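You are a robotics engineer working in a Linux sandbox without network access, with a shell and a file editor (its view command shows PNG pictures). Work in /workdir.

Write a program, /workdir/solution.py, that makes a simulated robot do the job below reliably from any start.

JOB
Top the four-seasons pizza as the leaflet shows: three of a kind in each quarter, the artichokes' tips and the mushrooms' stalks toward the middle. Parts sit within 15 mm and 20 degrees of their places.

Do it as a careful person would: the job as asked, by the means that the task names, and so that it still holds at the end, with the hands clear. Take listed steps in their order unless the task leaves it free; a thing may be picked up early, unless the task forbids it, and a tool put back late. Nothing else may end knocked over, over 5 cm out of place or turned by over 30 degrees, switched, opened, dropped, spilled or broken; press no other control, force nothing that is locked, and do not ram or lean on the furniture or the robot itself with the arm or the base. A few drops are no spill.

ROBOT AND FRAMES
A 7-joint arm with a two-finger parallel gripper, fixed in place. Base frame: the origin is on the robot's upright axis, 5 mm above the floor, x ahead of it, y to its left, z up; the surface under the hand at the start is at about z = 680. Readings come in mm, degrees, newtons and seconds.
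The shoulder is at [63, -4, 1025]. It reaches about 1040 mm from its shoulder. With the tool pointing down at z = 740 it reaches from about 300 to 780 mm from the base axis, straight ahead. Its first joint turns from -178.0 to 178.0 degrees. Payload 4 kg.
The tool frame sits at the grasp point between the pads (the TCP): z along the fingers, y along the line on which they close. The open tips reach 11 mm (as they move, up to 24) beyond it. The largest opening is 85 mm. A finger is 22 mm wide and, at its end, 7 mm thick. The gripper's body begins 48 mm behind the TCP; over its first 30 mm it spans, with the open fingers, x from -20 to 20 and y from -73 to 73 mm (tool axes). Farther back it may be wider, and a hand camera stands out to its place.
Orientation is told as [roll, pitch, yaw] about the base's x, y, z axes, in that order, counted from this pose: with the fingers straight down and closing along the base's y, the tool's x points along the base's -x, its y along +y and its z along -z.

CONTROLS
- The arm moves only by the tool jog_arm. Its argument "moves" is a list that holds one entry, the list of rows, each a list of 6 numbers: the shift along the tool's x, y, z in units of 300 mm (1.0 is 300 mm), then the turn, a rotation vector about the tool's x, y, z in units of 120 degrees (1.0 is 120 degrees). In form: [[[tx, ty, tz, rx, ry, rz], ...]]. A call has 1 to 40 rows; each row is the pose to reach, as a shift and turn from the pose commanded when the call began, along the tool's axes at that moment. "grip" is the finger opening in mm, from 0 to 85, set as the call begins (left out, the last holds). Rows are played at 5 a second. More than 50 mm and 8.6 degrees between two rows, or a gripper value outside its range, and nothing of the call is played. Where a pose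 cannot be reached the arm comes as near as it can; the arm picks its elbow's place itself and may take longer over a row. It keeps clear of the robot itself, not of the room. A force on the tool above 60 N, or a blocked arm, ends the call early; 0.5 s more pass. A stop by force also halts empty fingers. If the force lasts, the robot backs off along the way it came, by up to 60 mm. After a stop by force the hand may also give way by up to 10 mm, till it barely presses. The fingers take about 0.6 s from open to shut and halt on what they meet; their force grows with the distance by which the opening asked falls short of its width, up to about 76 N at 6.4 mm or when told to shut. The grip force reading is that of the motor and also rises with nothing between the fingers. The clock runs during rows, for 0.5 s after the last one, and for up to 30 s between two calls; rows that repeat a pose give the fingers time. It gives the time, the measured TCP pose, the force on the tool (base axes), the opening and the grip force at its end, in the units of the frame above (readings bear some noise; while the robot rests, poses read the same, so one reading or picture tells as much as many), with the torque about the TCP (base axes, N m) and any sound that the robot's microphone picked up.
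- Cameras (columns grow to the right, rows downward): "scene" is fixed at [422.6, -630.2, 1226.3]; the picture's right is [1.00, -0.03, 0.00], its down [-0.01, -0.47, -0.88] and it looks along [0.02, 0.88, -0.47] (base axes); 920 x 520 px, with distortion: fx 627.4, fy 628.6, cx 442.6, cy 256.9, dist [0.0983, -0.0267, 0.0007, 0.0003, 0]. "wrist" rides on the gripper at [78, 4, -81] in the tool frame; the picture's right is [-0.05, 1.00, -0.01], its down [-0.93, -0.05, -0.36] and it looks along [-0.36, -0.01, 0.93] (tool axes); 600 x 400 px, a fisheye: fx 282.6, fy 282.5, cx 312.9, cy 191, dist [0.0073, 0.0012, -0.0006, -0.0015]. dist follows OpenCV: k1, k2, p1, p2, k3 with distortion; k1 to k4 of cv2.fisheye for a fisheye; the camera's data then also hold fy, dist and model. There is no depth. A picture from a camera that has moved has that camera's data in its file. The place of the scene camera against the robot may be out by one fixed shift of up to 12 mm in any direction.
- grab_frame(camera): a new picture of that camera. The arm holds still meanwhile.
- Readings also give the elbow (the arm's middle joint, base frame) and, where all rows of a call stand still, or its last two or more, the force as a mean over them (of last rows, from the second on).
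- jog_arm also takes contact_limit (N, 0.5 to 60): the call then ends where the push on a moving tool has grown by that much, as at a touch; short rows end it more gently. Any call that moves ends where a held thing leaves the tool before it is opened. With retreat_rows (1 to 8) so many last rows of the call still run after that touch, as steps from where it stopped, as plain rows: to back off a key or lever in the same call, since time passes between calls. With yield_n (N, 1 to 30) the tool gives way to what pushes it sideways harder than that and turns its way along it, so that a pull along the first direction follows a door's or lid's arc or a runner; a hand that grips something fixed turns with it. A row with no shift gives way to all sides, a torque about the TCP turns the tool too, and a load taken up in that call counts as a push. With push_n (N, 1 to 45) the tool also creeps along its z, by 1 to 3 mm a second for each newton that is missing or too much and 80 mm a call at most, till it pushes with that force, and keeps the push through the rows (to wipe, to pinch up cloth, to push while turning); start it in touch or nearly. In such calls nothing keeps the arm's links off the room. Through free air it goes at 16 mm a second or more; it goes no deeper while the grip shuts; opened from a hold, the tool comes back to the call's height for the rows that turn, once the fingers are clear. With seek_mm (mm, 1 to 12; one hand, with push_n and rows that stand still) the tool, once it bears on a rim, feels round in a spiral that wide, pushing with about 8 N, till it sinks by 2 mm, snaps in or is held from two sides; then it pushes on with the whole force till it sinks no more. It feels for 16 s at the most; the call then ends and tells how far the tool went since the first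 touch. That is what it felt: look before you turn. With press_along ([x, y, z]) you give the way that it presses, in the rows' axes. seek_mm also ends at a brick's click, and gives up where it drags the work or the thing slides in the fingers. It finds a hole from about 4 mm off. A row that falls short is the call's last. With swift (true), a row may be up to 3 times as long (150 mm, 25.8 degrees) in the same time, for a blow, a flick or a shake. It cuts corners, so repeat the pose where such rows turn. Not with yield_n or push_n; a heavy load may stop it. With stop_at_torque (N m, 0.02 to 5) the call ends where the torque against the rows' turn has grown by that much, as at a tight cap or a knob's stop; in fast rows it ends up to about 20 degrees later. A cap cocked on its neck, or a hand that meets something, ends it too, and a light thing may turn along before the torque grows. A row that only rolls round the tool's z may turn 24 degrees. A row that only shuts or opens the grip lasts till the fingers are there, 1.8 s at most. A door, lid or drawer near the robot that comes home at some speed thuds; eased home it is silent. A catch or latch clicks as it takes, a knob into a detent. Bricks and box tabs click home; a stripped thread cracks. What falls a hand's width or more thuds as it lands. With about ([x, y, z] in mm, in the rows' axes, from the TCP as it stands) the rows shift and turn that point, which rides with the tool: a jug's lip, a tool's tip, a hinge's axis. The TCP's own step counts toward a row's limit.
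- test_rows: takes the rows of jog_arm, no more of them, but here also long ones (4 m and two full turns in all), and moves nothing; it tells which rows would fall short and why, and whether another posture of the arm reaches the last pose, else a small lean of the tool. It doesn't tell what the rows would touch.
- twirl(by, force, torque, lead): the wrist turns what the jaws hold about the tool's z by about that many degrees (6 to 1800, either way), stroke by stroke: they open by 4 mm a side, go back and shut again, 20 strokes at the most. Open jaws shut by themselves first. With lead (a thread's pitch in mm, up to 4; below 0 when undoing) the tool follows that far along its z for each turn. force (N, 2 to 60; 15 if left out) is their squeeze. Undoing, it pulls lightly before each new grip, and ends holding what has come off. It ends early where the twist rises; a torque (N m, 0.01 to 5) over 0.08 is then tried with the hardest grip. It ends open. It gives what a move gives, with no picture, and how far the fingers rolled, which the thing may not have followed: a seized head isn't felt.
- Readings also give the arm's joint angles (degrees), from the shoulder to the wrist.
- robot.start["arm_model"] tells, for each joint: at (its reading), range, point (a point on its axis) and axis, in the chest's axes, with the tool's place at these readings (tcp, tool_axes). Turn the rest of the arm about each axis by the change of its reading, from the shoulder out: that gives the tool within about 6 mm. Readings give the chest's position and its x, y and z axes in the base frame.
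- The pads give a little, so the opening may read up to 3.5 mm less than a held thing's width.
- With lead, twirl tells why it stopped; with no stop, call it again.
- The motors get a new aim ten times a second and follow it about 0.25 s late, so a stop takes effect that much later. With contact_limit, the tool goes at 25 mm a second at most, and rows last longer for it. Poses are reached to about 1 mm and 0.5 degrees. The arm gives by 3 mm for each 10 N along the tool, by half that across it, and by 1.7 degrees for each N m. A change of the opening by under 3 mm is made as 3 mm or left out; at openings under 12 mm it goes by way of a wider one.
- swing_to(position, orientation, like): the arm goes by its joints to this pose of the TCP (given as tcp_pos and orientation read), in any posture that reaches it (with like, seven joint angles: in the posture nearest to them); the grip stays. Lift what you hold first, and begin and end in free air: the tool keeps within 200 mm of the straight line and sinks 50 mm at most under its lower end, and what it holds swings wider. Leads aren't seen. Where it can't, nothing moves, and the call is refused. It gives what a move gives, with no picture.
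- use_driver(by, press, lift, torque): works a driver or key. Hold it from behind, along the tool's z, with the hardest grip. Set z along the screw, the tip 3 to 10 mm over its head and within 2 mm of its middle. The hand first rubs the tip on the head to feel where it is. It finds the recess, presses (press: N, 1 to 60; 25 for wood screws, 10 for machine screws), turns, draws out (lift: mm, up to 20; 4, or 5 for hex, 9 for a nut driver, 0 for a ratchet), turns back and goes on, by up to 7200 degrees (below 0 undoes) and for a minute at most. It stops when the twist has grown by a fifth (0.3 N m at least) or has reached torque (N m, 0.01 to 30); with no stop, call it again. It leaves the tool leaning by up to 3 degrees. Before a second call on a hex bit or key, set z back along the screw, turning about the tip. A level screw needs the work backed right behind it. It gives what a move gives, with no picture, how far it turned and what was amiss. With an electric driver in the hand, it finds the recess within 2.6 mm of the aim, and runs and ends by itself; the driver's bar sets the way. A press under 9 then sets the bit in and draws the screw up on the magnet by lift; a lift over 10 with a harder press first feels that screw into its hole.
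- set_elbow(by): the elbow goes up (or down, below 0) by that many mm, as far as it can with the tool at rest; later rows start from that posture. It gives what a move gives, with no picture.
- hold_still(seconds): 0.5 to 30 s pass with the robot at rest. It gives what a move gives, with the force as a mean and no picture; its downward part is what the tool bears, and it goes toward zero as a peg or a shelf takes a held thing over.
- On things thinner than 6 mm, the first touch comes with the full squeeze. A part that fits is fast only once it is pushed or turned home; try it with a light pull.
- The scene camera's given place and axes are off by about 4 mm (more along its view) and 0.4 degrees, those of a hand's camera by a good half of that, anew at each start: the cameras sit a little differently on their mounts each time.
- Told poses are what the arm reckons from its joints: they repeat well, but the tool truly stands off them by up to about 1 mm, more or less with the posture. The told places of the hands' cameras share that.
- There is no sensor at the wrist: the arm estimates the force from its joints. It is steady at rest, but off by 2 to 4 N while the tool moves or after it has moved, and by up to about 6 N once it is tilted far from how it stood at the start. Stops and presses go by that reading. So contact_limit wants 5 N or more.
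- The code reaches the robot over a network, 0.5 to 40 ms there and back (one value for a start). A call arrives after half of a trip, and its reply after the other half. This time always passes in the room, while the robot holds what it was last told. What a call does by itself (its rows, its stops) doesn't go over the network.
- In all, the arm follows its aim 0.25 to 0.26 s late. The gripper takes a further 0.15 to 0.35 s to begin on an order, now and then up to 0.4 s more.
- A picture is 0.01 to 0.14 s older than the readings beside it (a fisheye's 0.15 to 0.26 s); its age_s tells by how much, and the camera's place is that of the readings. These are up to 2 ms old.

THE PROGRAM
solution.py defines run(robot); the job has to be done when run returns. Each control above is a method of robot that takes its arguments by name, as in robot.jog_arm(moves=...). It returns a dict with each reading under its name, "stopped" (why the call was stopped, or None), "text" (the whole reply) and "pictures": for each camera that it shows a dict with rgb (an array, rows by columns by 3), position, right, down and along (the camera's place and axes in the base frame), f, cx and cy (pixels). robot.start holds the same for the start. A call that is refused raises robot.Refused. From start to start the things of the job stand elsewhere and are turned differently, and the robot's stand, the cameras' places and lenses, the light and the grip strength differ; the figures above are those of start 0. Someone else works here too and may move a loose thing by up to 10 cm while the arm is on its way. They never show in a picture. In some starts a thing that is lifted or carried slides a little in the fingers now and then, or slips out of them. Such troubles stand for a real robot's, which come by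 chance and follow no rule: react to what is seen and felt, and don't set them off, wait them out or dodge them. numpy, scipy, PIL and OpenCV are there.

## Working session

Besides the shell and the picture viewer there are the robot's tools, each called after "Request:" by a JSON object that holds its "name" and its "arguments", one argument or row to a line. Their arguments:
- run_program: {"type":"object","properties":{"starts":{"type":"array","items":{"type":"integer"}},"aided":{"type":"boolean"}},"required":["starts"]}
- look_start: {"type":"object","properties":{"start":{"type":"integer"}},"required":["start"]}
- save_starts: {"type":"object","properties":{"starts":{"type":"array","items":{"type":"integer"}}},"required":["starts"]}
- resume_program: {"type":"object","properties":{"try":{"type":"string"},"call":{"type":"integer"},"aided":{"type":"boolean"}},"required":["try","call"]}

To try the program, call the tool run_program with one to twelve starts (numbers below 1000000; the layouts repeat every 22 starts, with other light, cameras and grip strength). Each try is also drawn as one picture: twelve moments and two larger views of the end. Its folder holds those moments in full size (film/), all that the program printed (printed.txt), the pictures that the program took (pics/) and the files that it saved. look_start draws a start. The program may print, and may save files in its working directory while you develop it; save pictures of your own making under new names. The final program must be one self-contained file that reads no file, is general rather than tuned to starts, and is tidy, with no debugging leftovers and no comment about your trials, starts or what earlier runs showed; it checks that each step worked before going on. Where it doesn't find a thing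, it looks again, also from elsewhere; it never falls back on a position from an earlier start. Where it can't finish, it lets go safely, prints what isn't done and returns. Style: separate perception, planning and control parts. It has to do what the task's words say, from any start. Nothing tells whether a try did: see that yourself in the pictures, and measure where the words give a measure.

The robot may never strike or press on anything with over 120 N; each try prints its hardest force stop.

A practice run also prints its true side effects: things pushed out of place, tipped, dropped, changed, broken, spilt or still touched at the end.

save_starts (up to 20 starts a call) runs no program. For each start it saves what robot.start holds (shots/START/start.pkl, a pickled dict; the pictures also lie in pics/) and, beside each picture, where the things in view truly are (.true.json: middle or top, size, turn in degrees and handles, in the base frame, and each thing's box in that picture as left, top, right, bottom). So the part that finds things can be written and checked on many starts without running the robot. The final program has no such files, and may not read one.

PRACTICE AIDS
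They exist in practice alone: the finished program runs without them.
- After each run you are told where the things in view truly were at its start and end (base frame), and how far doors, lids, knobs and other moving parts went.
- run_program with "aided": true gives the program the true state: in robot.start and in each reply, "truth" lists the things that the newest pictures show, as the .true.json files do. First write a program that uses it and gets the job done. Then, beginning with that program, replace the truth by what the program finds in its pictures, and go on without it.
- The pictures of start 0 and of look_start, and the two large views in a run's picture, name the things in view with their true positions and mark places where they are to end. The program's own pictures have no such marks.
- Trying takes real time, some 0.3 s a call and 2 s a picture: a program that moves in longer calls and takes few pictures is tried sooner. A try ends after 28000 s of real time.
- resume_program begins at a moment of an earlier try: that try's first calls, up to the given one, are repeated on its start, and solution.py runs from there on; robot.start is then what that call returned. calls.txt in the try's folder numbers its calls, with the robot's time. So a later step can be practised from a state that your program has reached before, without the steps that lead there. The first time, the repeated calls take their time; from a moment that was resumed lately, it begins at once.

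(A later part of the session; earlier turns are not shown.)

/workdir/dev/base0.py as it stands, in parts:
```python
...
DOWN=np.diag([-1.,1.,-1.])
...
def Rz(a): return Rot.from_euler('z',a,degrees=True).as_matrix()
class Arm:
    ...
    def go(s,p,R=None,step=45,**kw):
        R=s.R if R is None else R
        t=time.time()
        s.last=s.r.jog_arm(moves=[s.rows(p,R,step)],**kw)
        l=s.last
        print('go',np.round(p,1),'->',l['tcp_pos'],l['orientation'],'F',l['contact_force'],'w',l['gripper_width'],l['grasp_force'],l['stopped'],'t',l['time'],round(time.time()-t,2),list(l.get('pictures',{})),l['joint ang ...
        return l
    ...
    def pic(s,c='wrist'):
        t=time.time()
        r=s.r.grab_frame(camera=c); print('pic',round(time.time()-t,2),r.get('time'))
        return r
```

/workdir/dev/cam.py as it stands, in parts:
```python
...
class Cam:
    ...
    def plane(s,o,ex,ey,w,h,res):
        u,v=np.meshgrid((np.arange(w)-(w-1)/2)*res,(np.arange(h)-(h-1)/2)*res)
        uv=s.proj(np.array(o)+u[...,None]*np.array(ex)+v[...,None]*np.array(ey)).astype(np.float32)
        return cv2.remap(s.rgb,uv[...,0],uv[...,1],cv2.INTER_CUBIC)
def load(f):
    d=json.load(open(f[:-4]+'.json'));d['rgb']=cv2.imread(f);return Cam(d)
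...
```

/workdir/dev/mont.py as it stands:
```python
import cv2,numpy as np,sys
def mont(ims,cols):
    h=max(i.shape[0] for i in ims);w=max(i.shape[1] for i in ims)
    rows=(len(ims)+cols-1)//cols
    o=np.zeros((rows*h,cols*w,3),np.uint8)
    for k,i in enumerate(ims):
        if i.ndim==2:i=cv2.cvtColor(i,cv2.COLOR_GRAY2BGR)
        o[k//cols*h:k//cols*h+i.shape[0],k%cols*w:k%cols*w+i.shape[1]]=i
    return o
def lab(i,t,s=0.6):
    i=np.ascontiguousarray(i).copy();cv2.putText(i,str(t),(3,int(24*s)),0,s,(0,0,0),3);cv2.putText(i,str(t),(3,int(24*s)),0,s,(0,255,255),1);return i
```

Request:
{"name": "run_program", "arguments": {
  "starts": [0,1],
  "aided": true
}}

```text
start 0: the program ran to its end; ended at 102 s after 66 calls; force stops 0; side effects: none; picture: runs/005_start0/film.png
truly, at the start (base frame, mm): artichoke quarter middle [165.0, 658.0, 686.0], turned -177.0 degrees; artichoke quarter middle [777.0, 239.0, 686.0], turned 173.0 degrees; artichoke quarter middle [454.0, 690.0, 686.0], turned 10.0 degrees; mushroom slice middle [546.0, 87.0, 690.0], turned -70.0 degrees; mushroom slice middle [345.0, 620.0, 690.0], turned 133.0 degrees; mushroom slice middle [217.0, 414.0, 686.0], turned -35.0 degrees; ham rose middle [499.0, 590.0, 688.0], turned 61.0 degrees; ham rose middle [590.0, 131.0, 692.0], turned -80.0 degrees; ham rose middle [263.0, 618.0, 692.0], turned -31.0 degrees; olive middle [626.0, -107.0, 689.0], turned 114.0 degrees; olive middle [838.0, 166.0, 689.0], turned -148.0 degrees; olive middle [496.0, -20.0, 689.0], turned 141.0 degrees; pizza base middle [486.0, 320.0, 692.0], turned -90.0 degrees; pizza tin middle [486.0, 320.0, 687.0], turned -90.0 degrees; artichoke dish middle [362.0, 491.0, 687.0],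 turned -55.0 degrees; mushroom dish middle [605.0, 134.0, 687.0], turned -53.0 degrees
truly, at the end (base frame, mm): artichoke quarter middle [165.0, 658.0, 686.0], turned -177.0 degrees; artichoke quarter middle [777.0, 239.0, 686.0], turned 173.0 degrees; artichoke quarter middle [454.0, 690.0, 686.0], turned 10.0 degrees; mushroom slice middle [546.0, 87.0, 690.0], turned -70.0 degrees; mushroom slice middle [345.0, 620.0, 690.0], turned 133.0 degrees; mushroom slice middle [217.0, 414.0, 686.0], turned -35.0 degrees; ham rose middle [499.0, 590.0, 688.0], turned 61.0 degrees; ham rose middle [646.0, 153.0, 692.0], turned -79.0 degrees; ham rose middle [263.0, 618.0, 692.0], turned -31.0 degrees; olive middle [626.0, -107.0, 689.0], turned 114.0 degrees; olive middle [838.0, 166.0, 689.0], turned -148.0 degrees; olive middle [496.0, -20.0, 689.0], turned 141.0 degrees; mushroom dish middle [605.0, 134.0, 687.0], turned -53.0 degrees; pizza base middle [486.0, 320.0, 692.0], turned -90.0 degrees; pizza tin middle [486.0, 320.0, 687.0], turned -90.0 degrees; olive dish middle [701.0, 39.0, 687.0], turned -55.0 degrees
8.4, 55.8, 855.4] [0.2, 0.1, -53.5] F [-1.6, -0.7, 1.1] w 85.1 0.1 None t 73.9 0.94 [] [-7.6, 40.7, -22.7, 88.3, 17.8, 54.5, 106.0]
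go [575.2 199.4 880. ] -> [574.7, 200.4, 879.8] [0.0, 0.0, -53.5] F [-1.3, -0.2, 2.0] w 85.1 0.2 None t 75.2 1.2 [] [8.9, 43.6, -22.7, 77.0, 17.4, 62.8, 92.6]
{'name': 'ham rose', 'centre': [590.0, 131.0, 692.0], 'size': [30.0, 30.0, 15.0], 'yaw': -80.0, 'tilt': 0, 'foot_top_z': [684.0, 699.0]}
swing [574.7 200.4 880. ] -> [574.7, 200.1, 879.7] [0.1, 0.1, -53.4] None t 75.9 0.47 [8.7, 43.5, -22.8, 77.2, 17.3, 62.6, 92.8]
go [636.4  68.3 829. ] -> [636.0, 67.8, 828.9] [0.0, 0.2, -53.4] F [-1.5, 0.0, 1.4] w 85.1 0.2 None t 77.2 0.88 [] [-4.7, 50.6, -22.2, 73.0, 19.4, 60.1, 106.7]
go [636.4  68.3 727. ] -> [636.8, 68.8, 726.6] [-0.1, 0.0, -53.5] F [-1.2, -0.5, 1.4] w 85.1 0.0 None t 81.8 2.86 [] [-3.4, 59.2, -19.5, 75.9, 22.5, 48.8, 104.3]
pic 0.76 None
go [612.6 100.5 727. ] -> [612.0, 99.9, 727.8] [-0.1, -0.1, -53.4] F [0.5, -1.6, 1.6] w 85.1 0.1 None t 84.9 1.5 [] [-0.2, 57.2, -19.1, 80.8, 22.6, 45.9, 99.9]
pic 0.82 None
go [612.   99.9 857.8] -> [612.7, 100.0, 858.0] [0.1, -0.1, -53.5] F [-1.3, -0.9, 2.9] w 85.1 0.1 None t 87.1 0.7 [] [-2.2, 46.3, -23.3, 76.4, 19.1, 61.1, 102.7]
go [575.2 199.4 880. ] -> [574.9, 200.3, 879.8] [0.0, -0.3, -53.6] F [-1.4, -0.2, 1.9] w 85.1 0.0 None t 88.2 1.01 [] [9.4, 43.4, -21.9, 77.1, 17.1, 62.7, 92.7]
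{'name': 'olive', 'centre': [496.0, -20.0, 689.0], 'size': [24.0, 17.0, 18.0], 'yaw': 141.0, 'tilt': 0, 'foot_top_z': [680.0, 698.0]}
swing [574.9 200.3 880. ] -> [574.8, 200.4, 879.6] [0.0, -0.1, -53.6] None t 88.9 0.47 [9.3, 43.4, -22.1, 77.1, 17.0, 62.6, 92.8]
go [542.4 -82.7 826. ] -> [542.8, -83.5, 825.3] [0.2, 0.0, -53.5] F [-1.7, 0.2, -0.6] w 85.1 0.0 None t 90.8 1.11 [] [-24.5, 41.3, -23.1, 94.6, 20.1, 48.2, 119.5]
go [542.4 -82.7 724. ] -> [542.3, -81.9, 724.5] [-0.4, 0.2, -53.5] F [-0.9, 0.2, 1.2] w 85.1 0.1 None t 95.4 2.66 [] [-21.2, 51.6, -18.4, 97.0, 25.1, 36.0, 115.2]
pic 0.91 None
go [518.6 -50.5 724. ] -> [518.7, -50.6, 724.4] [0.0, -0.1, -53.5] F [-1.2, -0.6, 2.2] w 85.1 0.1 None t 98.5 1.32 [] [-17.6, 49.2, -17.1, 103.3, 25.6, 31.3, 110.4]
pic 0.8 None
go [518.7 -50.6 854.4] -> [518.1, -51.5, 855.1] [0.1, -0.2, -53.5] F [-1.8, -0.3, -0.6] w 85.1 0.0 None t 100.6 0.7 [] [-22.1, 35.5, -23.7, 99.1, 18.1, 49.0, 116.9]
go [575.2 199.4 880. ] -> [574.8, 200.1, 880.0] [-0.2, -0.2, -53.5] F [-1.7, -0.8, 0.5] w 85.1 0.0 None t 102.3 1.54 [] [8.7, 43.7, -23.3, 76.9, 18.1, 63.1, 92.1]

start 1: the program ran to its end; ended at 110 s after 66 calls; force stops 0; side effects: none; picture: runs/005_start1/film.png
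truly, at the start (base frame, mm): artichoke quarter middle [370.0, 297.0, 800.0], turned 123.0 degrees; artichoke quarter middle [622.0, 314.0, 796.0], turned 27.0 degrees; artichoke quarter middle [613.0, -432.0, 796.0], turned -64.0 degrees; mushroom slice middle [686.0, 430.0, 795.0], turned -69.0 degrees; mushroom slice middle [297.0, 570.0, 795.0], turned 174.0 degrees; mushroom slice middle [530.0, -177.0, 800.0], turned -140.0 degrees; ham rose middle [692.0, -330.0, 797.0], turned 58.0 degrees; ham rose middle [248.0, 294.0, 797.0], turned 176.0 degrees; ham rose middle [764.0, -253.0, 797.0], turned 67.0 degrees; olive middle [458.0, -428.0, 799.0], turned 20.0 degrees; olive middle [397.0, 612.0, 799.0], turned 65.0 degrees; olive middle [283.0, -163.0, 799.0], turned 41.0 degrees; pizza base middle [461.0, 58.0, 802.0], turned -33.0 degrees; pizza tin middle [461.0, 58.0, 797.0], turned -33.0 degrees; mushroom dish middle [471.0, -206.0, 797.0], turned -81.0 degrees; pizza leaflet middle [768.0, 30.0, 925.0], turned -89.0 degrees
truly, at the end (base frame, mm): artichoke quarter middle [370.0, 297.0, 800.0], turned 123.0 degrees; artichoke quarter middle [622.0, 314.0, 796.0], turned 27.0 degrees; artichoke quarter middle [613.0, -432.0, 796.0], turned -64.0 degrees; mushroom slice middle [686.0, 430.0, 795.0], turned -69.0 degrees; mushroom slice middle [297.0, 570.0, 795.0], turned 174.0 degrees; mushroom slice middle [530.0, -177.0, 800.0], turned -140.0 degrees; ham rose middle [692.0, -330.0, 797.0], turned 58.0 degrees; ham rose middle [248.0, 294.0, 797.0], turned 176.0 degrees; ham rose middle [764.0, -253.0, 797.0], turned 67.0 degrees; olive middle [458.0, -428.0, 799.0], turned 20.0 degrees; olive middle [397.0, 612.0, 799.0], turned 65.0 degrees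; olive middle [283.0, -163.0, 799.0], turned 41.0 degrees; mushroom dish middle [471.0, -206.0, 797.0], turned -81.0 degrees; pizza base middle [461.0, 58.0, 802.0], turned -33.0 degrees; pizza tin middle [461.0, 58.0, 797.0], turned -33.0 degrees; olive dish middle [488.0, -347.0, 797.0], turned -85.0 degrees
1.1, 0.5, 1.1] w 85.2 0.0 None t 77.6 1.24 [] [-50.4, 40.3, -48.2, 77.0, 30.0, 75.6, 92.5]
go [463.6 -92.  989. ] -> [464.2, -92.5, 989.8] [0.0, -0.1, -89.3] F [0.7, -1.1, 0.9] w 85.2 0.0 None t 79.7 1.68 [] [-50.0, 26.7, -54.4, 94.9, 23.0, 70.3, 81.2]
{'name': 'ham rose', 'centre': [692.0, -330.0, 797.0], 'size': [32.0, 32.0, 16.0], 'yaw': 58.0, 'tilt': 0, 'foot_top_z': [789.0, 805.0]}
swing [464.2 -92.5 989. ] -> [464.8, -93.1, 988.7] [0.0, -0.1, -58.8] None t 81.7 1.19 [-53.8, 30.0, -62.2, 94.9, 27.8, 72.1, 107.2]
go [ 732.2 -396.9  934. ] -> [673.9, -333.5, 944.8] [0.1, 0.0, -58.9] F [1.6, 0.3, 1.7] w 85.2 0.1 None t 84.3 1.87 [] [-28.9, 71.9, -44.1, 1.8, 43.6, 106.6, 148.7]
go [ 732.2 -396.9  832. ] -> [677.6, -337.8, 934.5] [0.3, -0.5, -59.4] F [2.4, 0.3, 1.6] w 85.2 0.1 None t 85.3 1.06 [] [-29.9, 71.9, -44.2, 4.5, 43.2, 104.2, 147.2]
pic 0.89 None
go [ 711.6 -362.6  832. ] -> [686.8, -344.6, 900.8] [0.4, -0.7, -59.0] F [0.5, 0.9, 2.7] w 85.2 0.0 None t 88.8 1.76 [] [-29.2, 75.3, -39.1, 2.0, 38.8, 102.3, 148.9]
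pic 1.19 None
go [ 686.8 -344.6 1030.8] -> [685.6, -344.5, 910.3] [0.5, -0.9, -59.0] F [1.5, 0.9, 0.8] w 85.2 0.1 None t 90.8 0.71 [] [-29.3, 74.6, -39.0, 2.0, 38.7, 102.8, 149.0]
go [463.6 -92.  989. ] -> [463.1, -91.4, 989.2] [0.6, -1.3, -59.0] F [1.4, -0.9, 1.2] w 85.2 0.0 None t 93.7 1.98 [] [-48.3, 24.3, -50.9, 96.6, 21.1, 67.7, 113.2]
{'name': 'olive', 'centre': [283.0, -163.0, 799.0], 'size': [26.0, 18.0, 19.0], 'yaw': 41.0, 'tilt': 0, 'foot_top_z': [789.0, 808.0]}
swing [463.1 -91.4 989. ] -> [463.5, -91.7, 989.2] [-0.1, -0.1, -89.2] None t 95.5 1.16 [-35.6, 20.5, -31.1, 95.5, 11.5, 67.2, 92.4]
go [ 284.4 -241.   936. ] -> [284.9, -240.8, 935.8] [0.1, 0.1, -89.0] F [1.6, 1.0, 1.8] w 85.2 0.1 None t 97.9 2.14 [] [-67.1, 12.7, -23.6, 116.0, 6.2, 52.5, 131.3]
go [ 284.4 -241.   834. ] -> [283.9, -242.0, 833.5] [0.1, 0.1, -89.0] F [2.9, 0.5, 2.2] w 85.2 0.1 None t 103.3 3.38 [] [-62.1, 24.8, -18.8, 124.9, 14.4, 32.4, 123.6]
pic 1.0 None
go [ 283.7 -201.   834. ] -> [283.7, -200.4, 834.1] [0.1, 0.0, -88.9] F [1.6, -1.1, 0.9] w 85.2 0.0 None t 106.6 1.43 [] [-57.4, 22.1, -19.2, 129.9, 14.3, 29.8, 118.1]
pic 0.82 None
go [ 283.7 -200.4  964.1] -> [283.7, -200.4, 964.7] [0.0, -0.2, -88.9] F [0.6, 0.7, 1.7] w 85.2 0.0 None t 108.8 0.94 [] [-64.5, 6.0, -24.5, 117.3, 3.1, 57.2, 129.5]
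go [463.6 -92.  989. ] -> [464.7, -91.1, 987.7] [-0.4, -0.1, -89.0] F [0.5, 0.6, 1.6] w 85.2 0.1 None t 110.3 1.49 [] [-35.1, 20.9, -30.8, 95.2, 11.6, 67.4, 92.4]
```

```bash
cd /workdir; python3 - <<'E'
import sys,glob;sys.path.insert(0,'dev')
from mont import *
f0=sorted(glob.glob('runs/005_start0/pics/*wrist.png'));f1=sorted(glob.glob('runs/005_start1/pics/*wrist.png'))
print([x[-13:-10] for x in f0],[x[-13:-10] for x in f1])
cv2.imwrite('view/a.jpg',mont([lab(cv2.imread(x),x[-20:]) for x in [f0[1],f0[3],f0[7],f1[1],f1[3],f1[7]]],3),[1,92])
E
```

```text
['000', '004', '008', '011', '015', '018', '021', '025', '031', '038', '041', '050', '053', '062', '065', '074', '077'] ['000', '004', '008', '011', '015', '018', '021', '025', '031', '038', '042', '051', '054', '063', '067', '076', '079']
```

View /workdir/view/a.jpg

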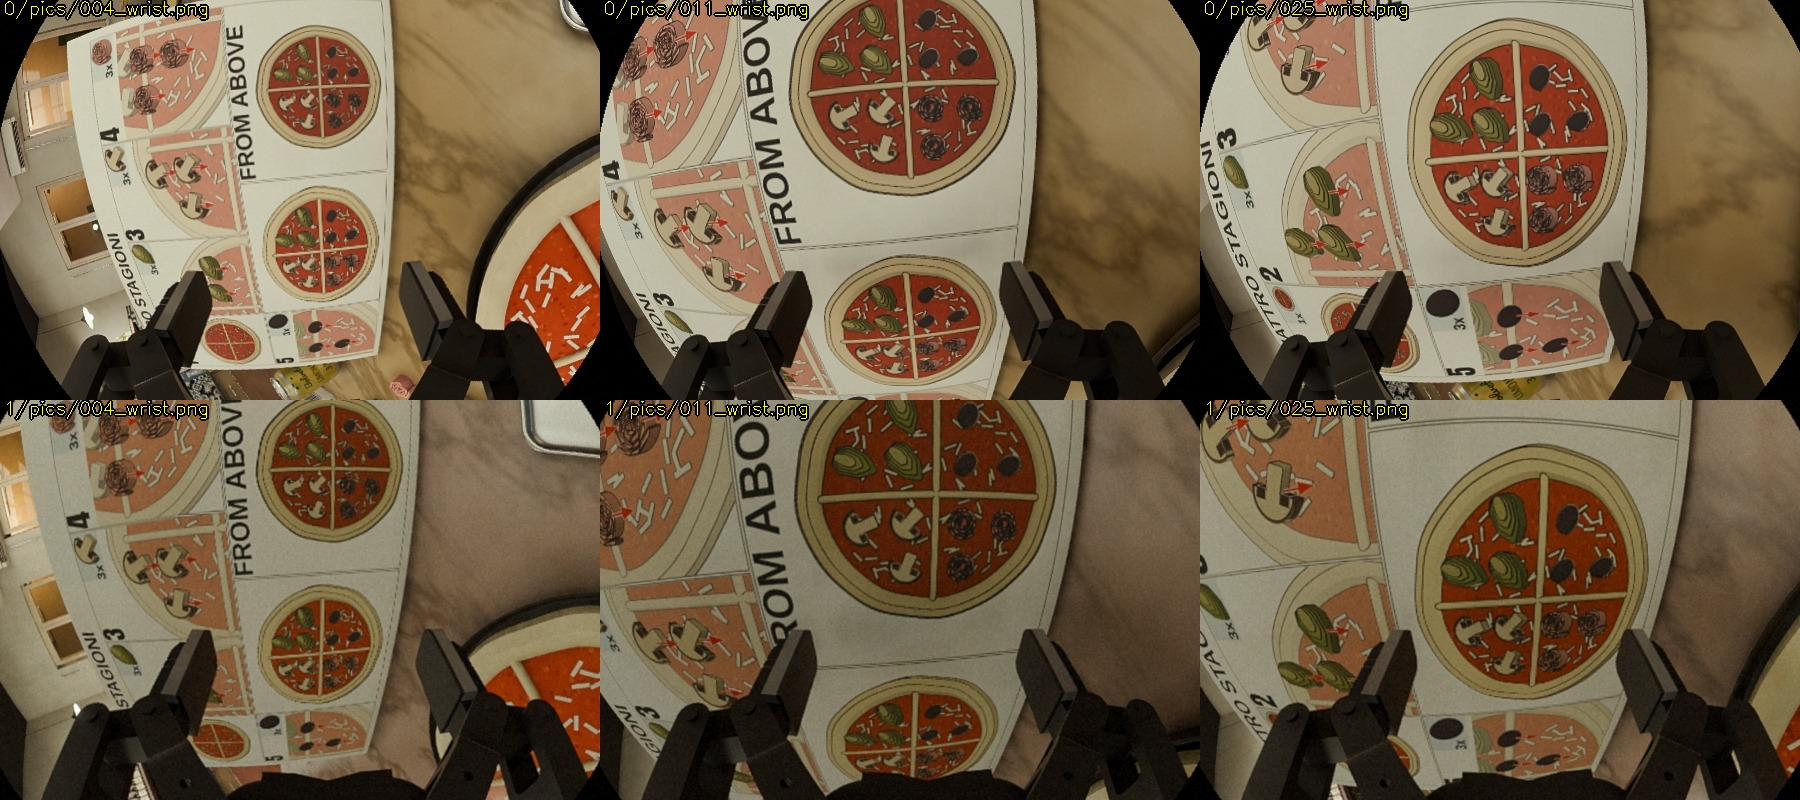

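```bash
cd /workdir; cat > dev/leaf.py <<'E'
import sys,glob;sys.path.insert(0,'dev')
from mont import *;from cam import *
from scipy.optimize import minimize
out=[]
for s,P,yaw in((0,[767,369,731.],-53.5),(1,[703,-129,846.],-89)):
    f=sorted(glob.glob(f'runs/005_start{s}/pics/*wrist.png'));cs=[load(x) for x in f[1:8]]
    def fr(x):
        a=np.radians(yaw+x[0]);l=np.radians(38+x[1]);ex=np.array([np.cos(a),np.sin(a),0]);ey=np.array([-ex[1],ex[0],0])
        up=ey*np.sin(l)+[0,0,np.cos(l)];return np.array(P)+np.cross(ex,up)*x[2],ex,-up
    def cost(x,sg):
        I=[cv2.GaussianBlur(c.plane(*fr(x),130,130,.7)[...,1].astype(np.float32),(0,0),sg) for c in (cs[0],cs[1],cs[3])]
        m=np.all([i>5 for i in I],0)
        return -sum(np.corrcoef(I[a][m],I[b][m])[0,1] for a,b in((0,1),(0,2),(1,2)))
    x=np.zeros(3)
    for sg in(4,1.5):x=minimize(cost,x,args=(sg,),method='Nelder-Mead',options=dict(initial_simplex=x+np.r_[np.zeros((1,3)),np.eye(3)*2])).x
    print(x,cost(x,1.5))
    I=[c.plane(*fr(x),1000,1000,.14) for c in cs[1:6]]
    hsv=cv2.cvtColor(cv2.GaussianBlur(I[0],(0,0),2),cv2.COLOR_BGR2HSV)
    b=cv2.GaussianBlur(I[0],(0,0),2).astype(float);m=(b[...,2]>1.7*b[...,1]).astype(np.uint8)
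    m=cv2.morphologyEx(m,cv2.MORPH_CLOSE,np.ones((41,41)));n,L,st,_=cv2.connectedComponentsWithStats(m);k=1+st[1:,4].argmax()
    e=cv2.fitEllipse(cv2.convexHull(cv2.findNonZero((L==k).astype(np.uint8))));print(e)
    acc=I[0].astype(np.float32);W=np.ones(acc.shape[:2],np.float32)
    for i in I[1:]:
        H=np.eye(3,dtype=np.float32);mk=cv2.erode((i.max(2)>3).astype(np.uint8),np.ones((25,25)))
        _,H=cv2.findTransformECC(I[0][...,1],i[...,1],H,cv2.MOTION_HOMOGRAPHY,(3,60,1e-6),mk,5)
        w=cv2.warpPerspective(mk.astype(np.float32),H,(1000,1000),flags=cv2.WARP_INVERSE_MAP|1)*2
        acc+=cv2.warpPerspective(i,H,(1000,1000),flags=cv2.WARP_INVERSE_MAP|2)*w[...,None];W+=w
    acc/=W[...,None];k=720/np.mean(e[1])
    o=cv2.warpAffine(acc,np.array([[k,0,500-k*e[0][0]],[0,k,500-k*e[0][1]]]),(1000,1000),flags=2)
    o=o+1.0*(o-cv2.GaussianBlur(o,(0,0),4));o=np.clip(o/np.median(o[900:950,50:100],(0,1))*240,0,255).astype(np.uint8)
    cv2.imwrite(f'dev/panel{s}.png',o);out.append(o)
cv2.imwrite('view/a.jpg',mont(out,2),[1,92])
E
python3 dev/leaf.py; python3 - <<'E'
import sys,glob;sys.path.insert(0,'dev')
from mont import *;from cam import *
f=sorted(glob.glob(f'runs/005_start0/pics/*wrist.png'));g=sorted(glob.glob(f'runs/005_start1/pics/*wrist.png'))
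L=[(f[9],[777,239,692],173),(f[11],[546,87,696],-70),('runs/004_start0/pics/011_wrist.png',[590,131,699],-80),(f[15],[496,-20,689],141),
(f[10],[777,239,692],173),(g[11],[530,-177,806],-140),(f[13],[646,153,699],-80),(g[15],[283,-163,799],41)]
o=[]
for x,P,a in L:
    a=np.radians(a);i=load(x).plane(P,[np.cos(a),np.sin(a),0],[np.sin(a),-np.cos(a),0],480,480,.125);cv2.drawMarker(i,(240,240),(255,0,0),0,10);o.append(i)
cv2.imwrite('view/b.jpg',mont(o,4),[1,92])
E
```

```text
[ 1.55252749 -5.36723969 -2.93841553] -2.9234371006403106
((505.98724365234375, 451.5927734375), (560.8037109375, 562.6353759765625), 94.0636215209961)
[ 19.97304279 -35.16485372  24.74565644] -2.5182437291538733
((365.7120361328125, 364.0244140625), (499.2458801269531, 642.9267578125), 152.8971710205078)
```

View /workdir/view/a.jpg

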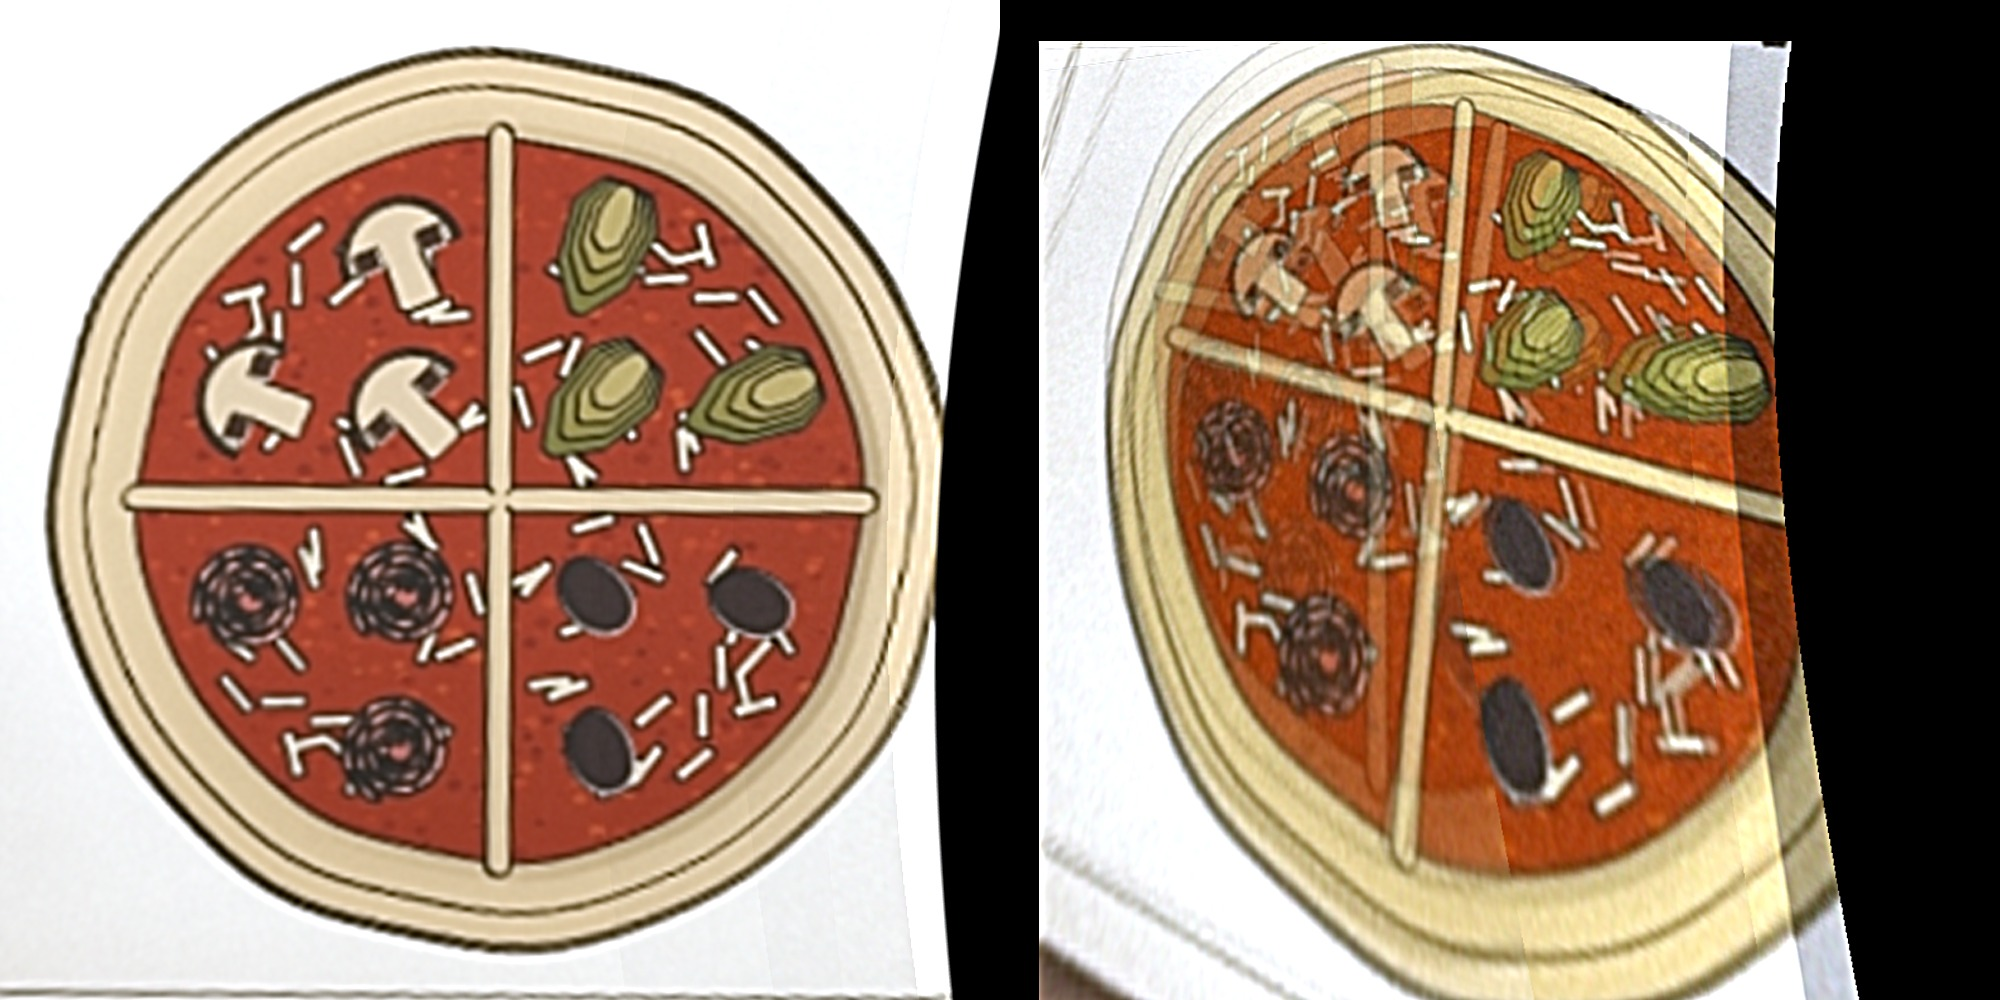

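View /workdir/view/b.jpg

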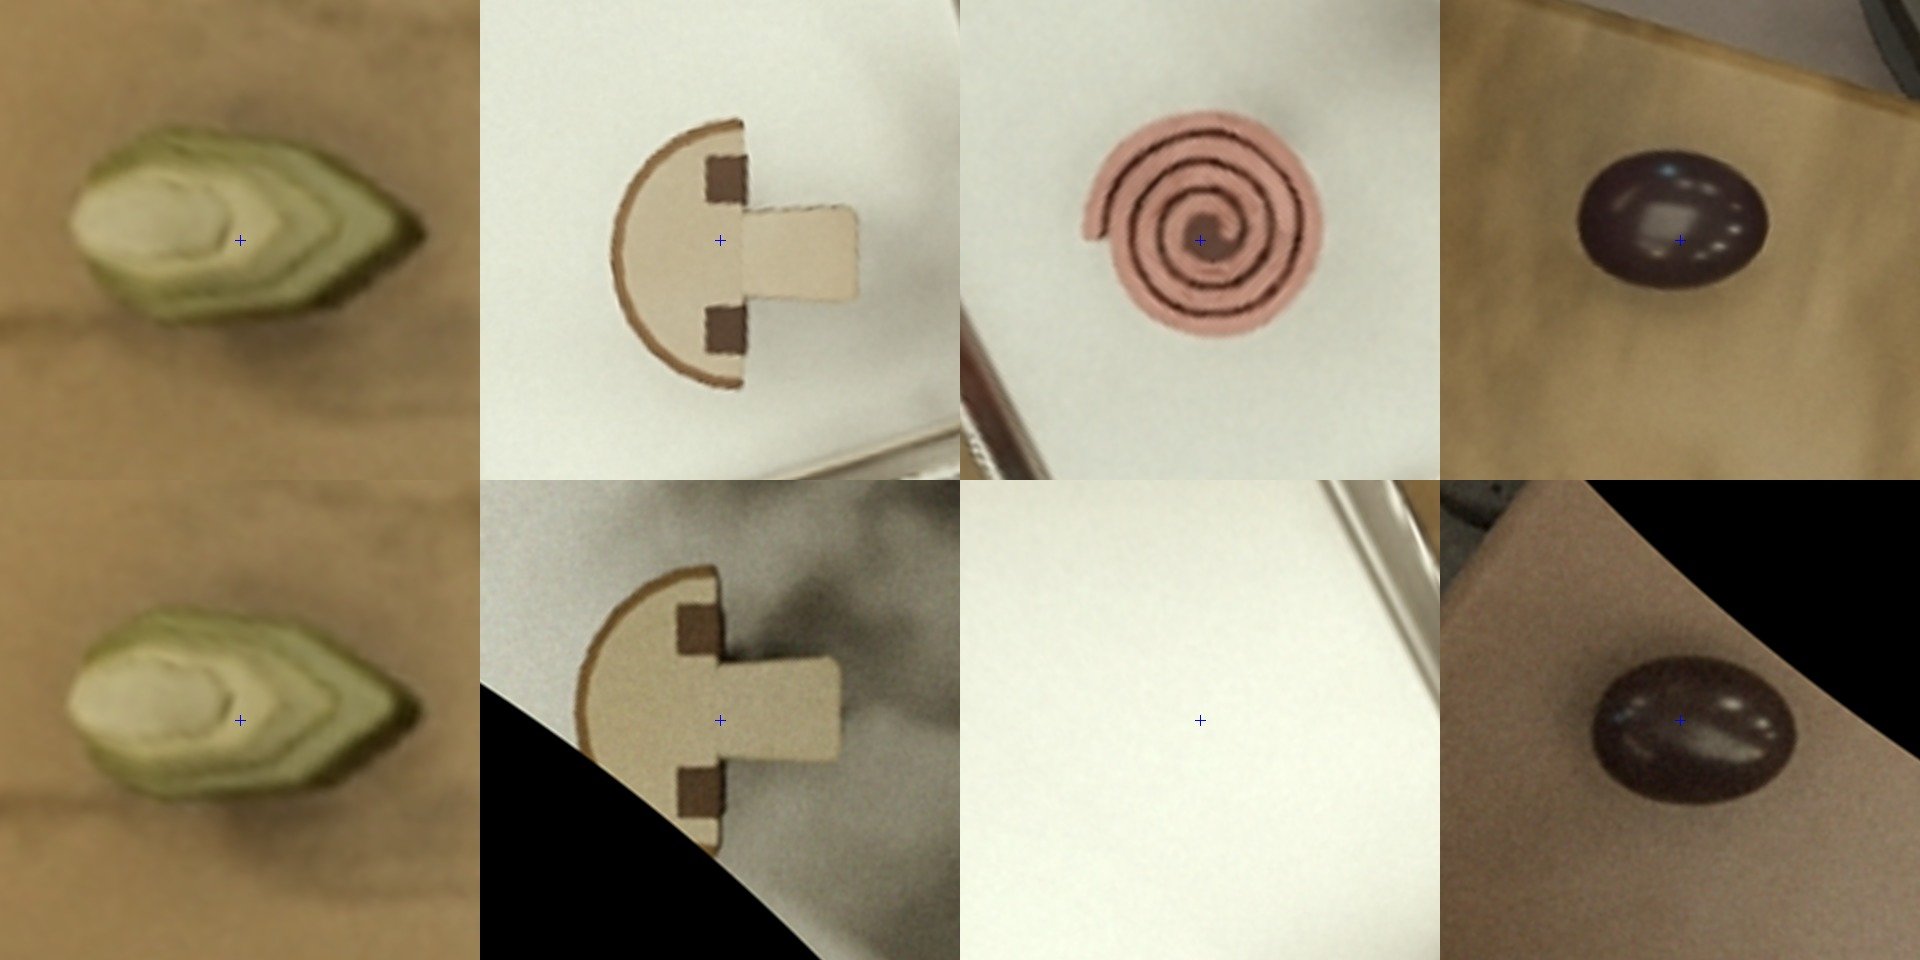

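```bash
cd /workdir
cat dev/base0.py > solution.py; cat >> solution.py <<'E'
def run(robot):
    import sys
    sys.stdout=open('log.txt','w',buffering=1)
    a=Arm(robot)
    T=robot.start['truth']
    zt=680;pc=np.array([486,320])
    def wait(**k):
        a.last=l=robot.jog_arm(moves=[[[0]*6]*3],**k);print('# wait',k,l['tcp_pos'],l['contact_force'],l['gripper_width'],l['grasp_force'])
    def find(k,p):
        T=a.pic()['truth']
        return min((t for t in T if t['name']==k),key=lambda t:np.linalg.norm(np.array(t['centre'][:2])-p))
    for k,p,dst,tipz in (('ham rose',[590,131],[-50,50],3),('mushroom slice',[217,414],[50,50],4),('olive',[496,-20],[-50,-50],3),('artichoke quarter',[165,658],[50,-50],1.5)):
        az=np.degrees(np.arctan2(p[1],p[0]-60))
        a.go(np.r_[a.p[:2],zt+200]);a.go(np.r_[pc,zt+200],Rz(-90)@DOWN)
        a.go(np.r_[p,zt+200],Rz(az-120)@DOWN);t=find(k,p)
        for i in range(3):
            yaw=(t['yaw']-az+210)%180-210+az;w=t['size'][1]
            a.go(np.r_[t['centre'][:2],zt+70],Rz(yaw)@DOWN,grip=w+12);wait()
            a.go(np.r_[t['centre'][:2],t['foot_top_z'][0]+23.5+tipz],contact_limit=8)
            u=find(k,p);print('#',u)
            if u['centre']==t['centre']:break
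            t=u;a.go(a.p+[0,0,50])
        for g in (w+3,w,w-3,w-6): wait(grip=g)
        a.go(a.p+[0,0,60]);wait();print('#',find(k,a.p[:2]))
        a.go(np.r_[pc+dst,zt+80],Rz(-90)@DOWN);wait();print('#',find(k,a.p[:2]))
        a.go(np.r_[pc+dst,zt+44+tipz]);wait()
        a.go(np.r_[pc+dst,zt+28],step=1,contact_limit=5);wait()
        wait(grip=w+6);a.go(a.p+[0,0,80]);wait();print('#',find(k,a.p[:2]))
    for d in ([25,25],[0,70],[-80,80]):
        a.go(np.r_[pc+d,zt+70],grip=0);wait();a.go(np.r_[pc+d,zt+48]);wait();a.go(np.r_[pc+d,zt+28],step=1,contact_limit=5);wait();print('# touch',d);a.go(a.p+[0,0,40])
    a.go([500,-100,zt+200],Rz(-30)@DOWN,grip=40);a.go(a.p,Rz(-10)@DOWN);wait();a.pic('scene');a.go(a.p,Rz(-98)@DOWN);wait();a.pic('scene')
E
```

```text
(no output)
```

Request:
{"name": "run_program", "arguments": {
  "starts": [0],
  "aided": true
}}

```text
start 0: the program ran to its end; ended at 164 s after 132 calls; force stops 0; side effects: none; picture: runs/006_start0/film.png
truly, at the start (base frame, mm): artichoke quarter middle [165.0, 658.0, 686.0], turned -177.0 degrees; artichoke quarter middle [777.0, 239.0, 686.0], turned 173.0 degrees; artichoke quarter middle [454.0, 690.0, 686.0], turned 10.0 degrees; mushroom slice middle [546.0, 87.0, 690.0], turned -70.0 degrees; mushroom slice middle [345.0, 620.0, 690.0], turned 133.0 degrees; mushroom slice middle [217.0, 414.0, 686.0], turned -35.0 degrees; ham rose middle [499.0, 590.0, 688.0], turned 61.0 degrees; ham rose middle [590.0, 131.0, 692.0], turned -80.0 degrees; ham rose middle [263.0, 618.0, 692.0], turned -31.0 degrees; olive middle [626.0, -107.0, 689.0], turned 114.0 degrees; olive middle [838.0, 166.0, 689.0], turned -148.0 degrees; olive middle [496.0, -20.0, 689.0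], turned 141.0 degrees; pizza base middle [486.0, 320.0, 692.0], turned -90.0 degrees; pizza tin middle [486.0, 320.0, 687.0], turned -90.0 degrees; artichoke dish middle [362.0, 491.0, 687.0], turned -55.0 degrees; mushroom dish middle [605.0, 134.0, 687.0], turned -53.0 degrees
truly, at the end (base frame, mm): artichoke quarter middle [536.0, 271.0, 697.0], turned 90.0 degrees; artichoke quarter middle [777.0, 239.0, 686.0], turned 173.0 degrees; artichoke quarter middle [454.0, 690.0, 686.0], turned 10.0 degrees; mushroom slice middle [546.0, 87.0, 690.0], turned -70.0 degrees; mushroom slice middle [345.0, 620.0, 690.0], turned 133.0 degrees; ham rose middle [499.0, 590.0, 688.0], turned 61.0 degrees; ham rose middle [436.0, 371.0, 699.0], turned -89.0 degrees; ham rose middle [263.0, 618.0, 692.0], turned -31.0 degrees; olive middle [626.0, -107.0, 689.0], turned 114.0 degrees; olive middle [838.0, 166.0, 689.0], turned -148.0 degrees; olive middle [439.0, 269.0, 700.0], turned 90.0 degrees; olive dish middle [701.0, 39.0, 687.0], turned -55.0 degrees; mushroom dish middle [605.0, 134.0, 687.0], turned -53.0 degrees
```

```bash
cd /workdir; grep -a '^#' runs/006_start0/log.txt | sed -e "s/'size.*'yaw'//; s/{'name': //; s/# //" | cut -c1-110; python3 - <<'E'
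import sys,glob;sys.path.insert(0,'dev')
from mont import *;from cam import *
f=sorted(glob.glob('runs/006_start0/pics/*wrist.png'));print(len(f))
o=[lab(cv2.imread(x)[150:400,160:460],x[-13:-10]) for x in f[1:]]
cv2.imwrite('view/a.jpg',mont(o,6),[1,92])
o=[]
for x,a in zip(sorted(glob.glob('runs/006_start0/pics/*scene.png'))[1:],(-10,-8)):
    a=np.radians(a);i=load(x).plane([500,-100,880+100],[np.cos(a),np.sin(a),0],[0,0,-1],601,601,.5)
    i=(255*(i/255)**.6).astype(np.uint8)
    for k in range(0,601,100):cv2.line(i,(k,0),(k,600),(0,255,0));cv2.line(i,(0,k),(600,k),(0,255,0))
    o.append(i)
cv2.imwrite('view/b.jpg',mont(o,2),[1,92])
E
```

```text
wait {} [590.3, 130.1, 750.0] [-1.3, -0.4, 0.1] 42.2 0.0
'ham rose', 'centre': [590.0, 131.0, 692.0], : -80.0, 'tilt': 0, 'foot_top_z': [684.0, 699.0]}
wait {'grip': 33.0} [589.7, 130.8, 710.6] [-0.7, -1.3, 0.9] 33.6 0.1
wait {'grip': 30.0} [589.7, 130.8, 710.6] [-0.8, -1.2, 0.9] 30.4 0.0
wait {'grip': 27.0} [589.7, 130.8, 710.8] [-0.8, -1.2, 1.2] 27.2 2.7
wait {'grip': 24.0} [589.7, 130.8, 710.9] [-0.7, -1.2, 1.2] 24.3 7.0
wait {} [589.4, 131.1, 770.1] [-1.6, -0.9, 0.6] 24.3 6.4
'ham rose', 'centre': [589.0, 131.0, 751.0], : -79.0, 'tilt': 0, 'foot_top_z': [743.0, 759.0]}
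wait {} [436.4, 369.7, 759.4] [0.0, -0.5, 2.8] 24.3 6.4
'ham rose', 'centre': [437.0, 370.0, 740.0], : -89.0, 'tilt': 0, 'foot_top_z': [732.0, 748.0]}
wait {} [435.9, 370.1, 727.3] [-1.6, -0.9, 1.4] 24.3 7.1
wait {} [435.7, 370.4, 718.1] [-1.2, -1.2, 1.4] 24.3 6.3
wait {'grip': 36.0} [435.7, 370.4, 718.1] [-1.1, -1.2, 1.5] 35.5 0.0
wait {} [435.9, 369.7, 797.4] [-1.9, -1.3, 1.0] 35.5 0.0
'ham rose', 'centre': [436.0, 371.0, 699.0], : -89.0, 'tilt': 0, 'foot_top_z': [691.0, 706.0]}
wait {} [216.9, 414.1, 749.9] [-0.7, -1.7, 2.1] 47.7 0.1
'mushroom slice', 'centre': [217.0, 414.0, 686.0], : -35.0, 'tilt': 1, 'foot_top_z': [680.0, 692.0]}
wait {'grip': 38.0} [217.1, 414.0, 707.2] [-0.8, 0.6, 1.0] 37.8 0.1
wait {'grip': 35.0} [217.1, 414.0, 707.2] [-0.8, 0.6, 1.0] 34.9 0.5
wait {'grip': 32.0} [217.0, 414.3, 707.6] [-0.7, 0.6, 1.6] 31.7 2.5
wait {'grip': 29.0} [217.0, 414.3, 707.8] [-0.7, 0.4, 1.5] 29.4 5.2
wait {} [217.4, 414.1, 767.4] [-0.3, -0.2, 0.3] 29.4 5.4
'mushroom slice', 'centre': [217.0, 414.0, 745.0], : -35.0, 'tilt': 1, 'foot_top_z': [739.0, 751.0]}
wait {} [535.6, 370.6, 760.6] [-0.9, -1.1, 0.1] 29.4 5.6
'mushroom slice', 'centre': [536.0, 371.0, 739.0], : -88.0, 'tilt': 4, 'foot_top_z': [732.0, 746.0]}
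wait {} [536.4, 370.4, 727.8] [-0.9, -1.6, 1.5] 29.4 5.0
wait {} [536.9, 369.9, 718.4] [-0.9, -0.9, 3.5] 29.4 5.5
wait {'grip': 41.0} [535.6, 370.3, 718.2] [-0.6, -0.9, 2.3] 40.6 0.1
wait {} [536.2, 370.2, 797.7] [-0.9, -1.0, 2.6] 40.6 0.1
'mushroom slice', 'centre': [536.0, 370.0, 697.0], : -88.0, 'tilt': 1, 'foot_top_z': [691.0, 703.0]}
wait {} [496.1, -21.0, 750.5] [-1.3, 1.9, 0.4] 28.8 0.1
'olive', 'centre': [496.0, -20.0, 689.0], : 141.0, 'tilt': 0, 'foot_top_z': [680.0, 698.0]}
wait {'grip': 20.0} [495.8, -20.0, 706.3] [-1.5, 0.2, 0.9] 19.8 0.1
wait {'grip': 17.0} [495.8, -20.0, 706.4] [-1.5, 0.2, 0.8] 17.3 0.0
wait {'grip': 14.0} [495.8, -20.0, 706.4] [-1.5, 0.3, 1.0] 16.0 15.8
wait {'grip': 11.0} [495.8, -20.0, 706.5] [-1.5, 0.3, 0.9] 14.7 33.1
wait {} [495.6, -19.8, 765.5] [-1.2, -1.6, 0.5] 14.7 33.4
'olive', 'centre': [496.0, -20.0, 748.0], : 141.0, 'tilt': 0, 'foot_top_z': [739.0, 757.0]}
wait {} [435.2, 269.8, 760.1] [-1.3, -1.4, 1.4] 14.7 33.7
'olive', 'centre': [435.0, 269.0, 744.0], : 90.0, 'tilt': 9, 'foot_top_z': [734.0, 755.0]}
wait {} [436.0, 270.0, 727.3] [-1.7, -0.5, 1.2] 14.7 33.8
wait {} [436.8, 269.7, 716.2] [-0.6, -1.3, 2.6] 14.7 33.6
wait {'grip': 23.0} [436.8, 269.7, 716.2] [-0.5, -1.2, 2.0] 23.7 0.1
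wait {} [436.3, 269.8, 795.8] [-1.3, -0.4, 0.8] 23.7 0.1
'olive', 'centre': [438.0, 269.0, 700.0], : 90.0, 'tilt': 0, 'foot_top_z': [691.0, 709.0]}
wait {} [164.5, 658.7, 749.7] [0.1, -0.8, 1.4] 37.8 0.1
'artichoke quarter', 'centre': [165.0, 658.0, 686.0], : -177.0, 'tilt': 0, 'foot_top_z': [680.0, 692.0]}
wait {'grip': 28.0} [164.5, 658.1, 704.4] [-0.3, -0.4, 3.8] 28.5 0.1
wait {'grip': 25.0} [164.7, 658.2, 705.6] [-0.1, -0.1, 2.6] 25.6 0.1
wait {'grip': 22.0} [164.7, 658.1, 705.4] [-0.4, -0.4, 2.0] 24.3 16.2
wait {'grip': 19.0} [164.8, 658.2, 705.4] [-0.3, -0.4, 2.0] 24.0 39.1
wait {} [164.7, 658.2, 765.2] [-1.5, 0.5, 0.5] 24.0 38.9
'artichoke quarter', 'centre': [165.0, 658.0, 747.0], : -177.0, 'tilt': 0, 'foot_top_z': [741.0, 753.0]}
wait {} [536.7, 269.5, 757.8] [-1.0, -0.2, 0.3] 24.0 38.5
'artichoke quarter', 'centre': [537.0, 270.0, 739.0], : 90.0, 'tilt': 0, 'foot_top_z': [733.0, 745.0]}
wait {} [536.3, 270.3, 724.8] [-2.3, 0.5, 0.6] 24.0 38.7
wait {} [535.3, 270.9, 715.3] [-1.1, 0.5, 2.6] 24.0 38.7
wait {'grip': 31.0} [535.3, 270.9, 715.3] [-1.0, 0.5, 2.2] 30.7 0.1
wait {} [535.5, 270.4, 794.2] [-1.8, 0.5, 1.8] 30.7 0.0
'artichoke quarter', 'centre': [536.0, 271.0, 697.0], : 90.0, 'tilt': 0, 'foot_top_z': [691.0, 703.0]}
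wait {} [511.3, 345.0, 750.7] [-1.7, -0.6, 2.1] 0.0 60.8
wait {} [511.0, 344.6, 728.1] [-1.1, 0.0, 1.5] 0.0 60.9
wait {} [511.0, 345.4, 714.7] [-2.8, -0.2, 2.3] 0.0 62.7
touch [25, 25]
wait {} [485.9, 390.1, 749.4] [-1.0, -1.7, 0.9] 0.0 60.7
wait {} [486.2, 389.8, 728.1] [0.4, -0.7, 1.7] 0.0 60.5
wait {} [486.3, 390.6, 719.2] [-0.8, -0.7, 3.1] 0.0 60.4
touch [0, 70]
wait {} [406.6, 400.1, 750.5] [-0.6, -0.2, 1.6] 0.0 60.7
wait {} [405.8, 400.1, 728.5] [-0.4, -0.5, 0.8] 0.0 60.3
wait {} [406.0, 400.4, 724.4] [-0.8, -0.7, 2.8] 0.0 65.2
touch [-80, 80]
wait {} [500.2, -100.1, 879.5] [-1.5, 0.3, 1.1] 40.0 0.0
wait {} [500.5, -99.8, 879.9] [-1.2, -0.6, 2.0] 40.0 0.0
21
```

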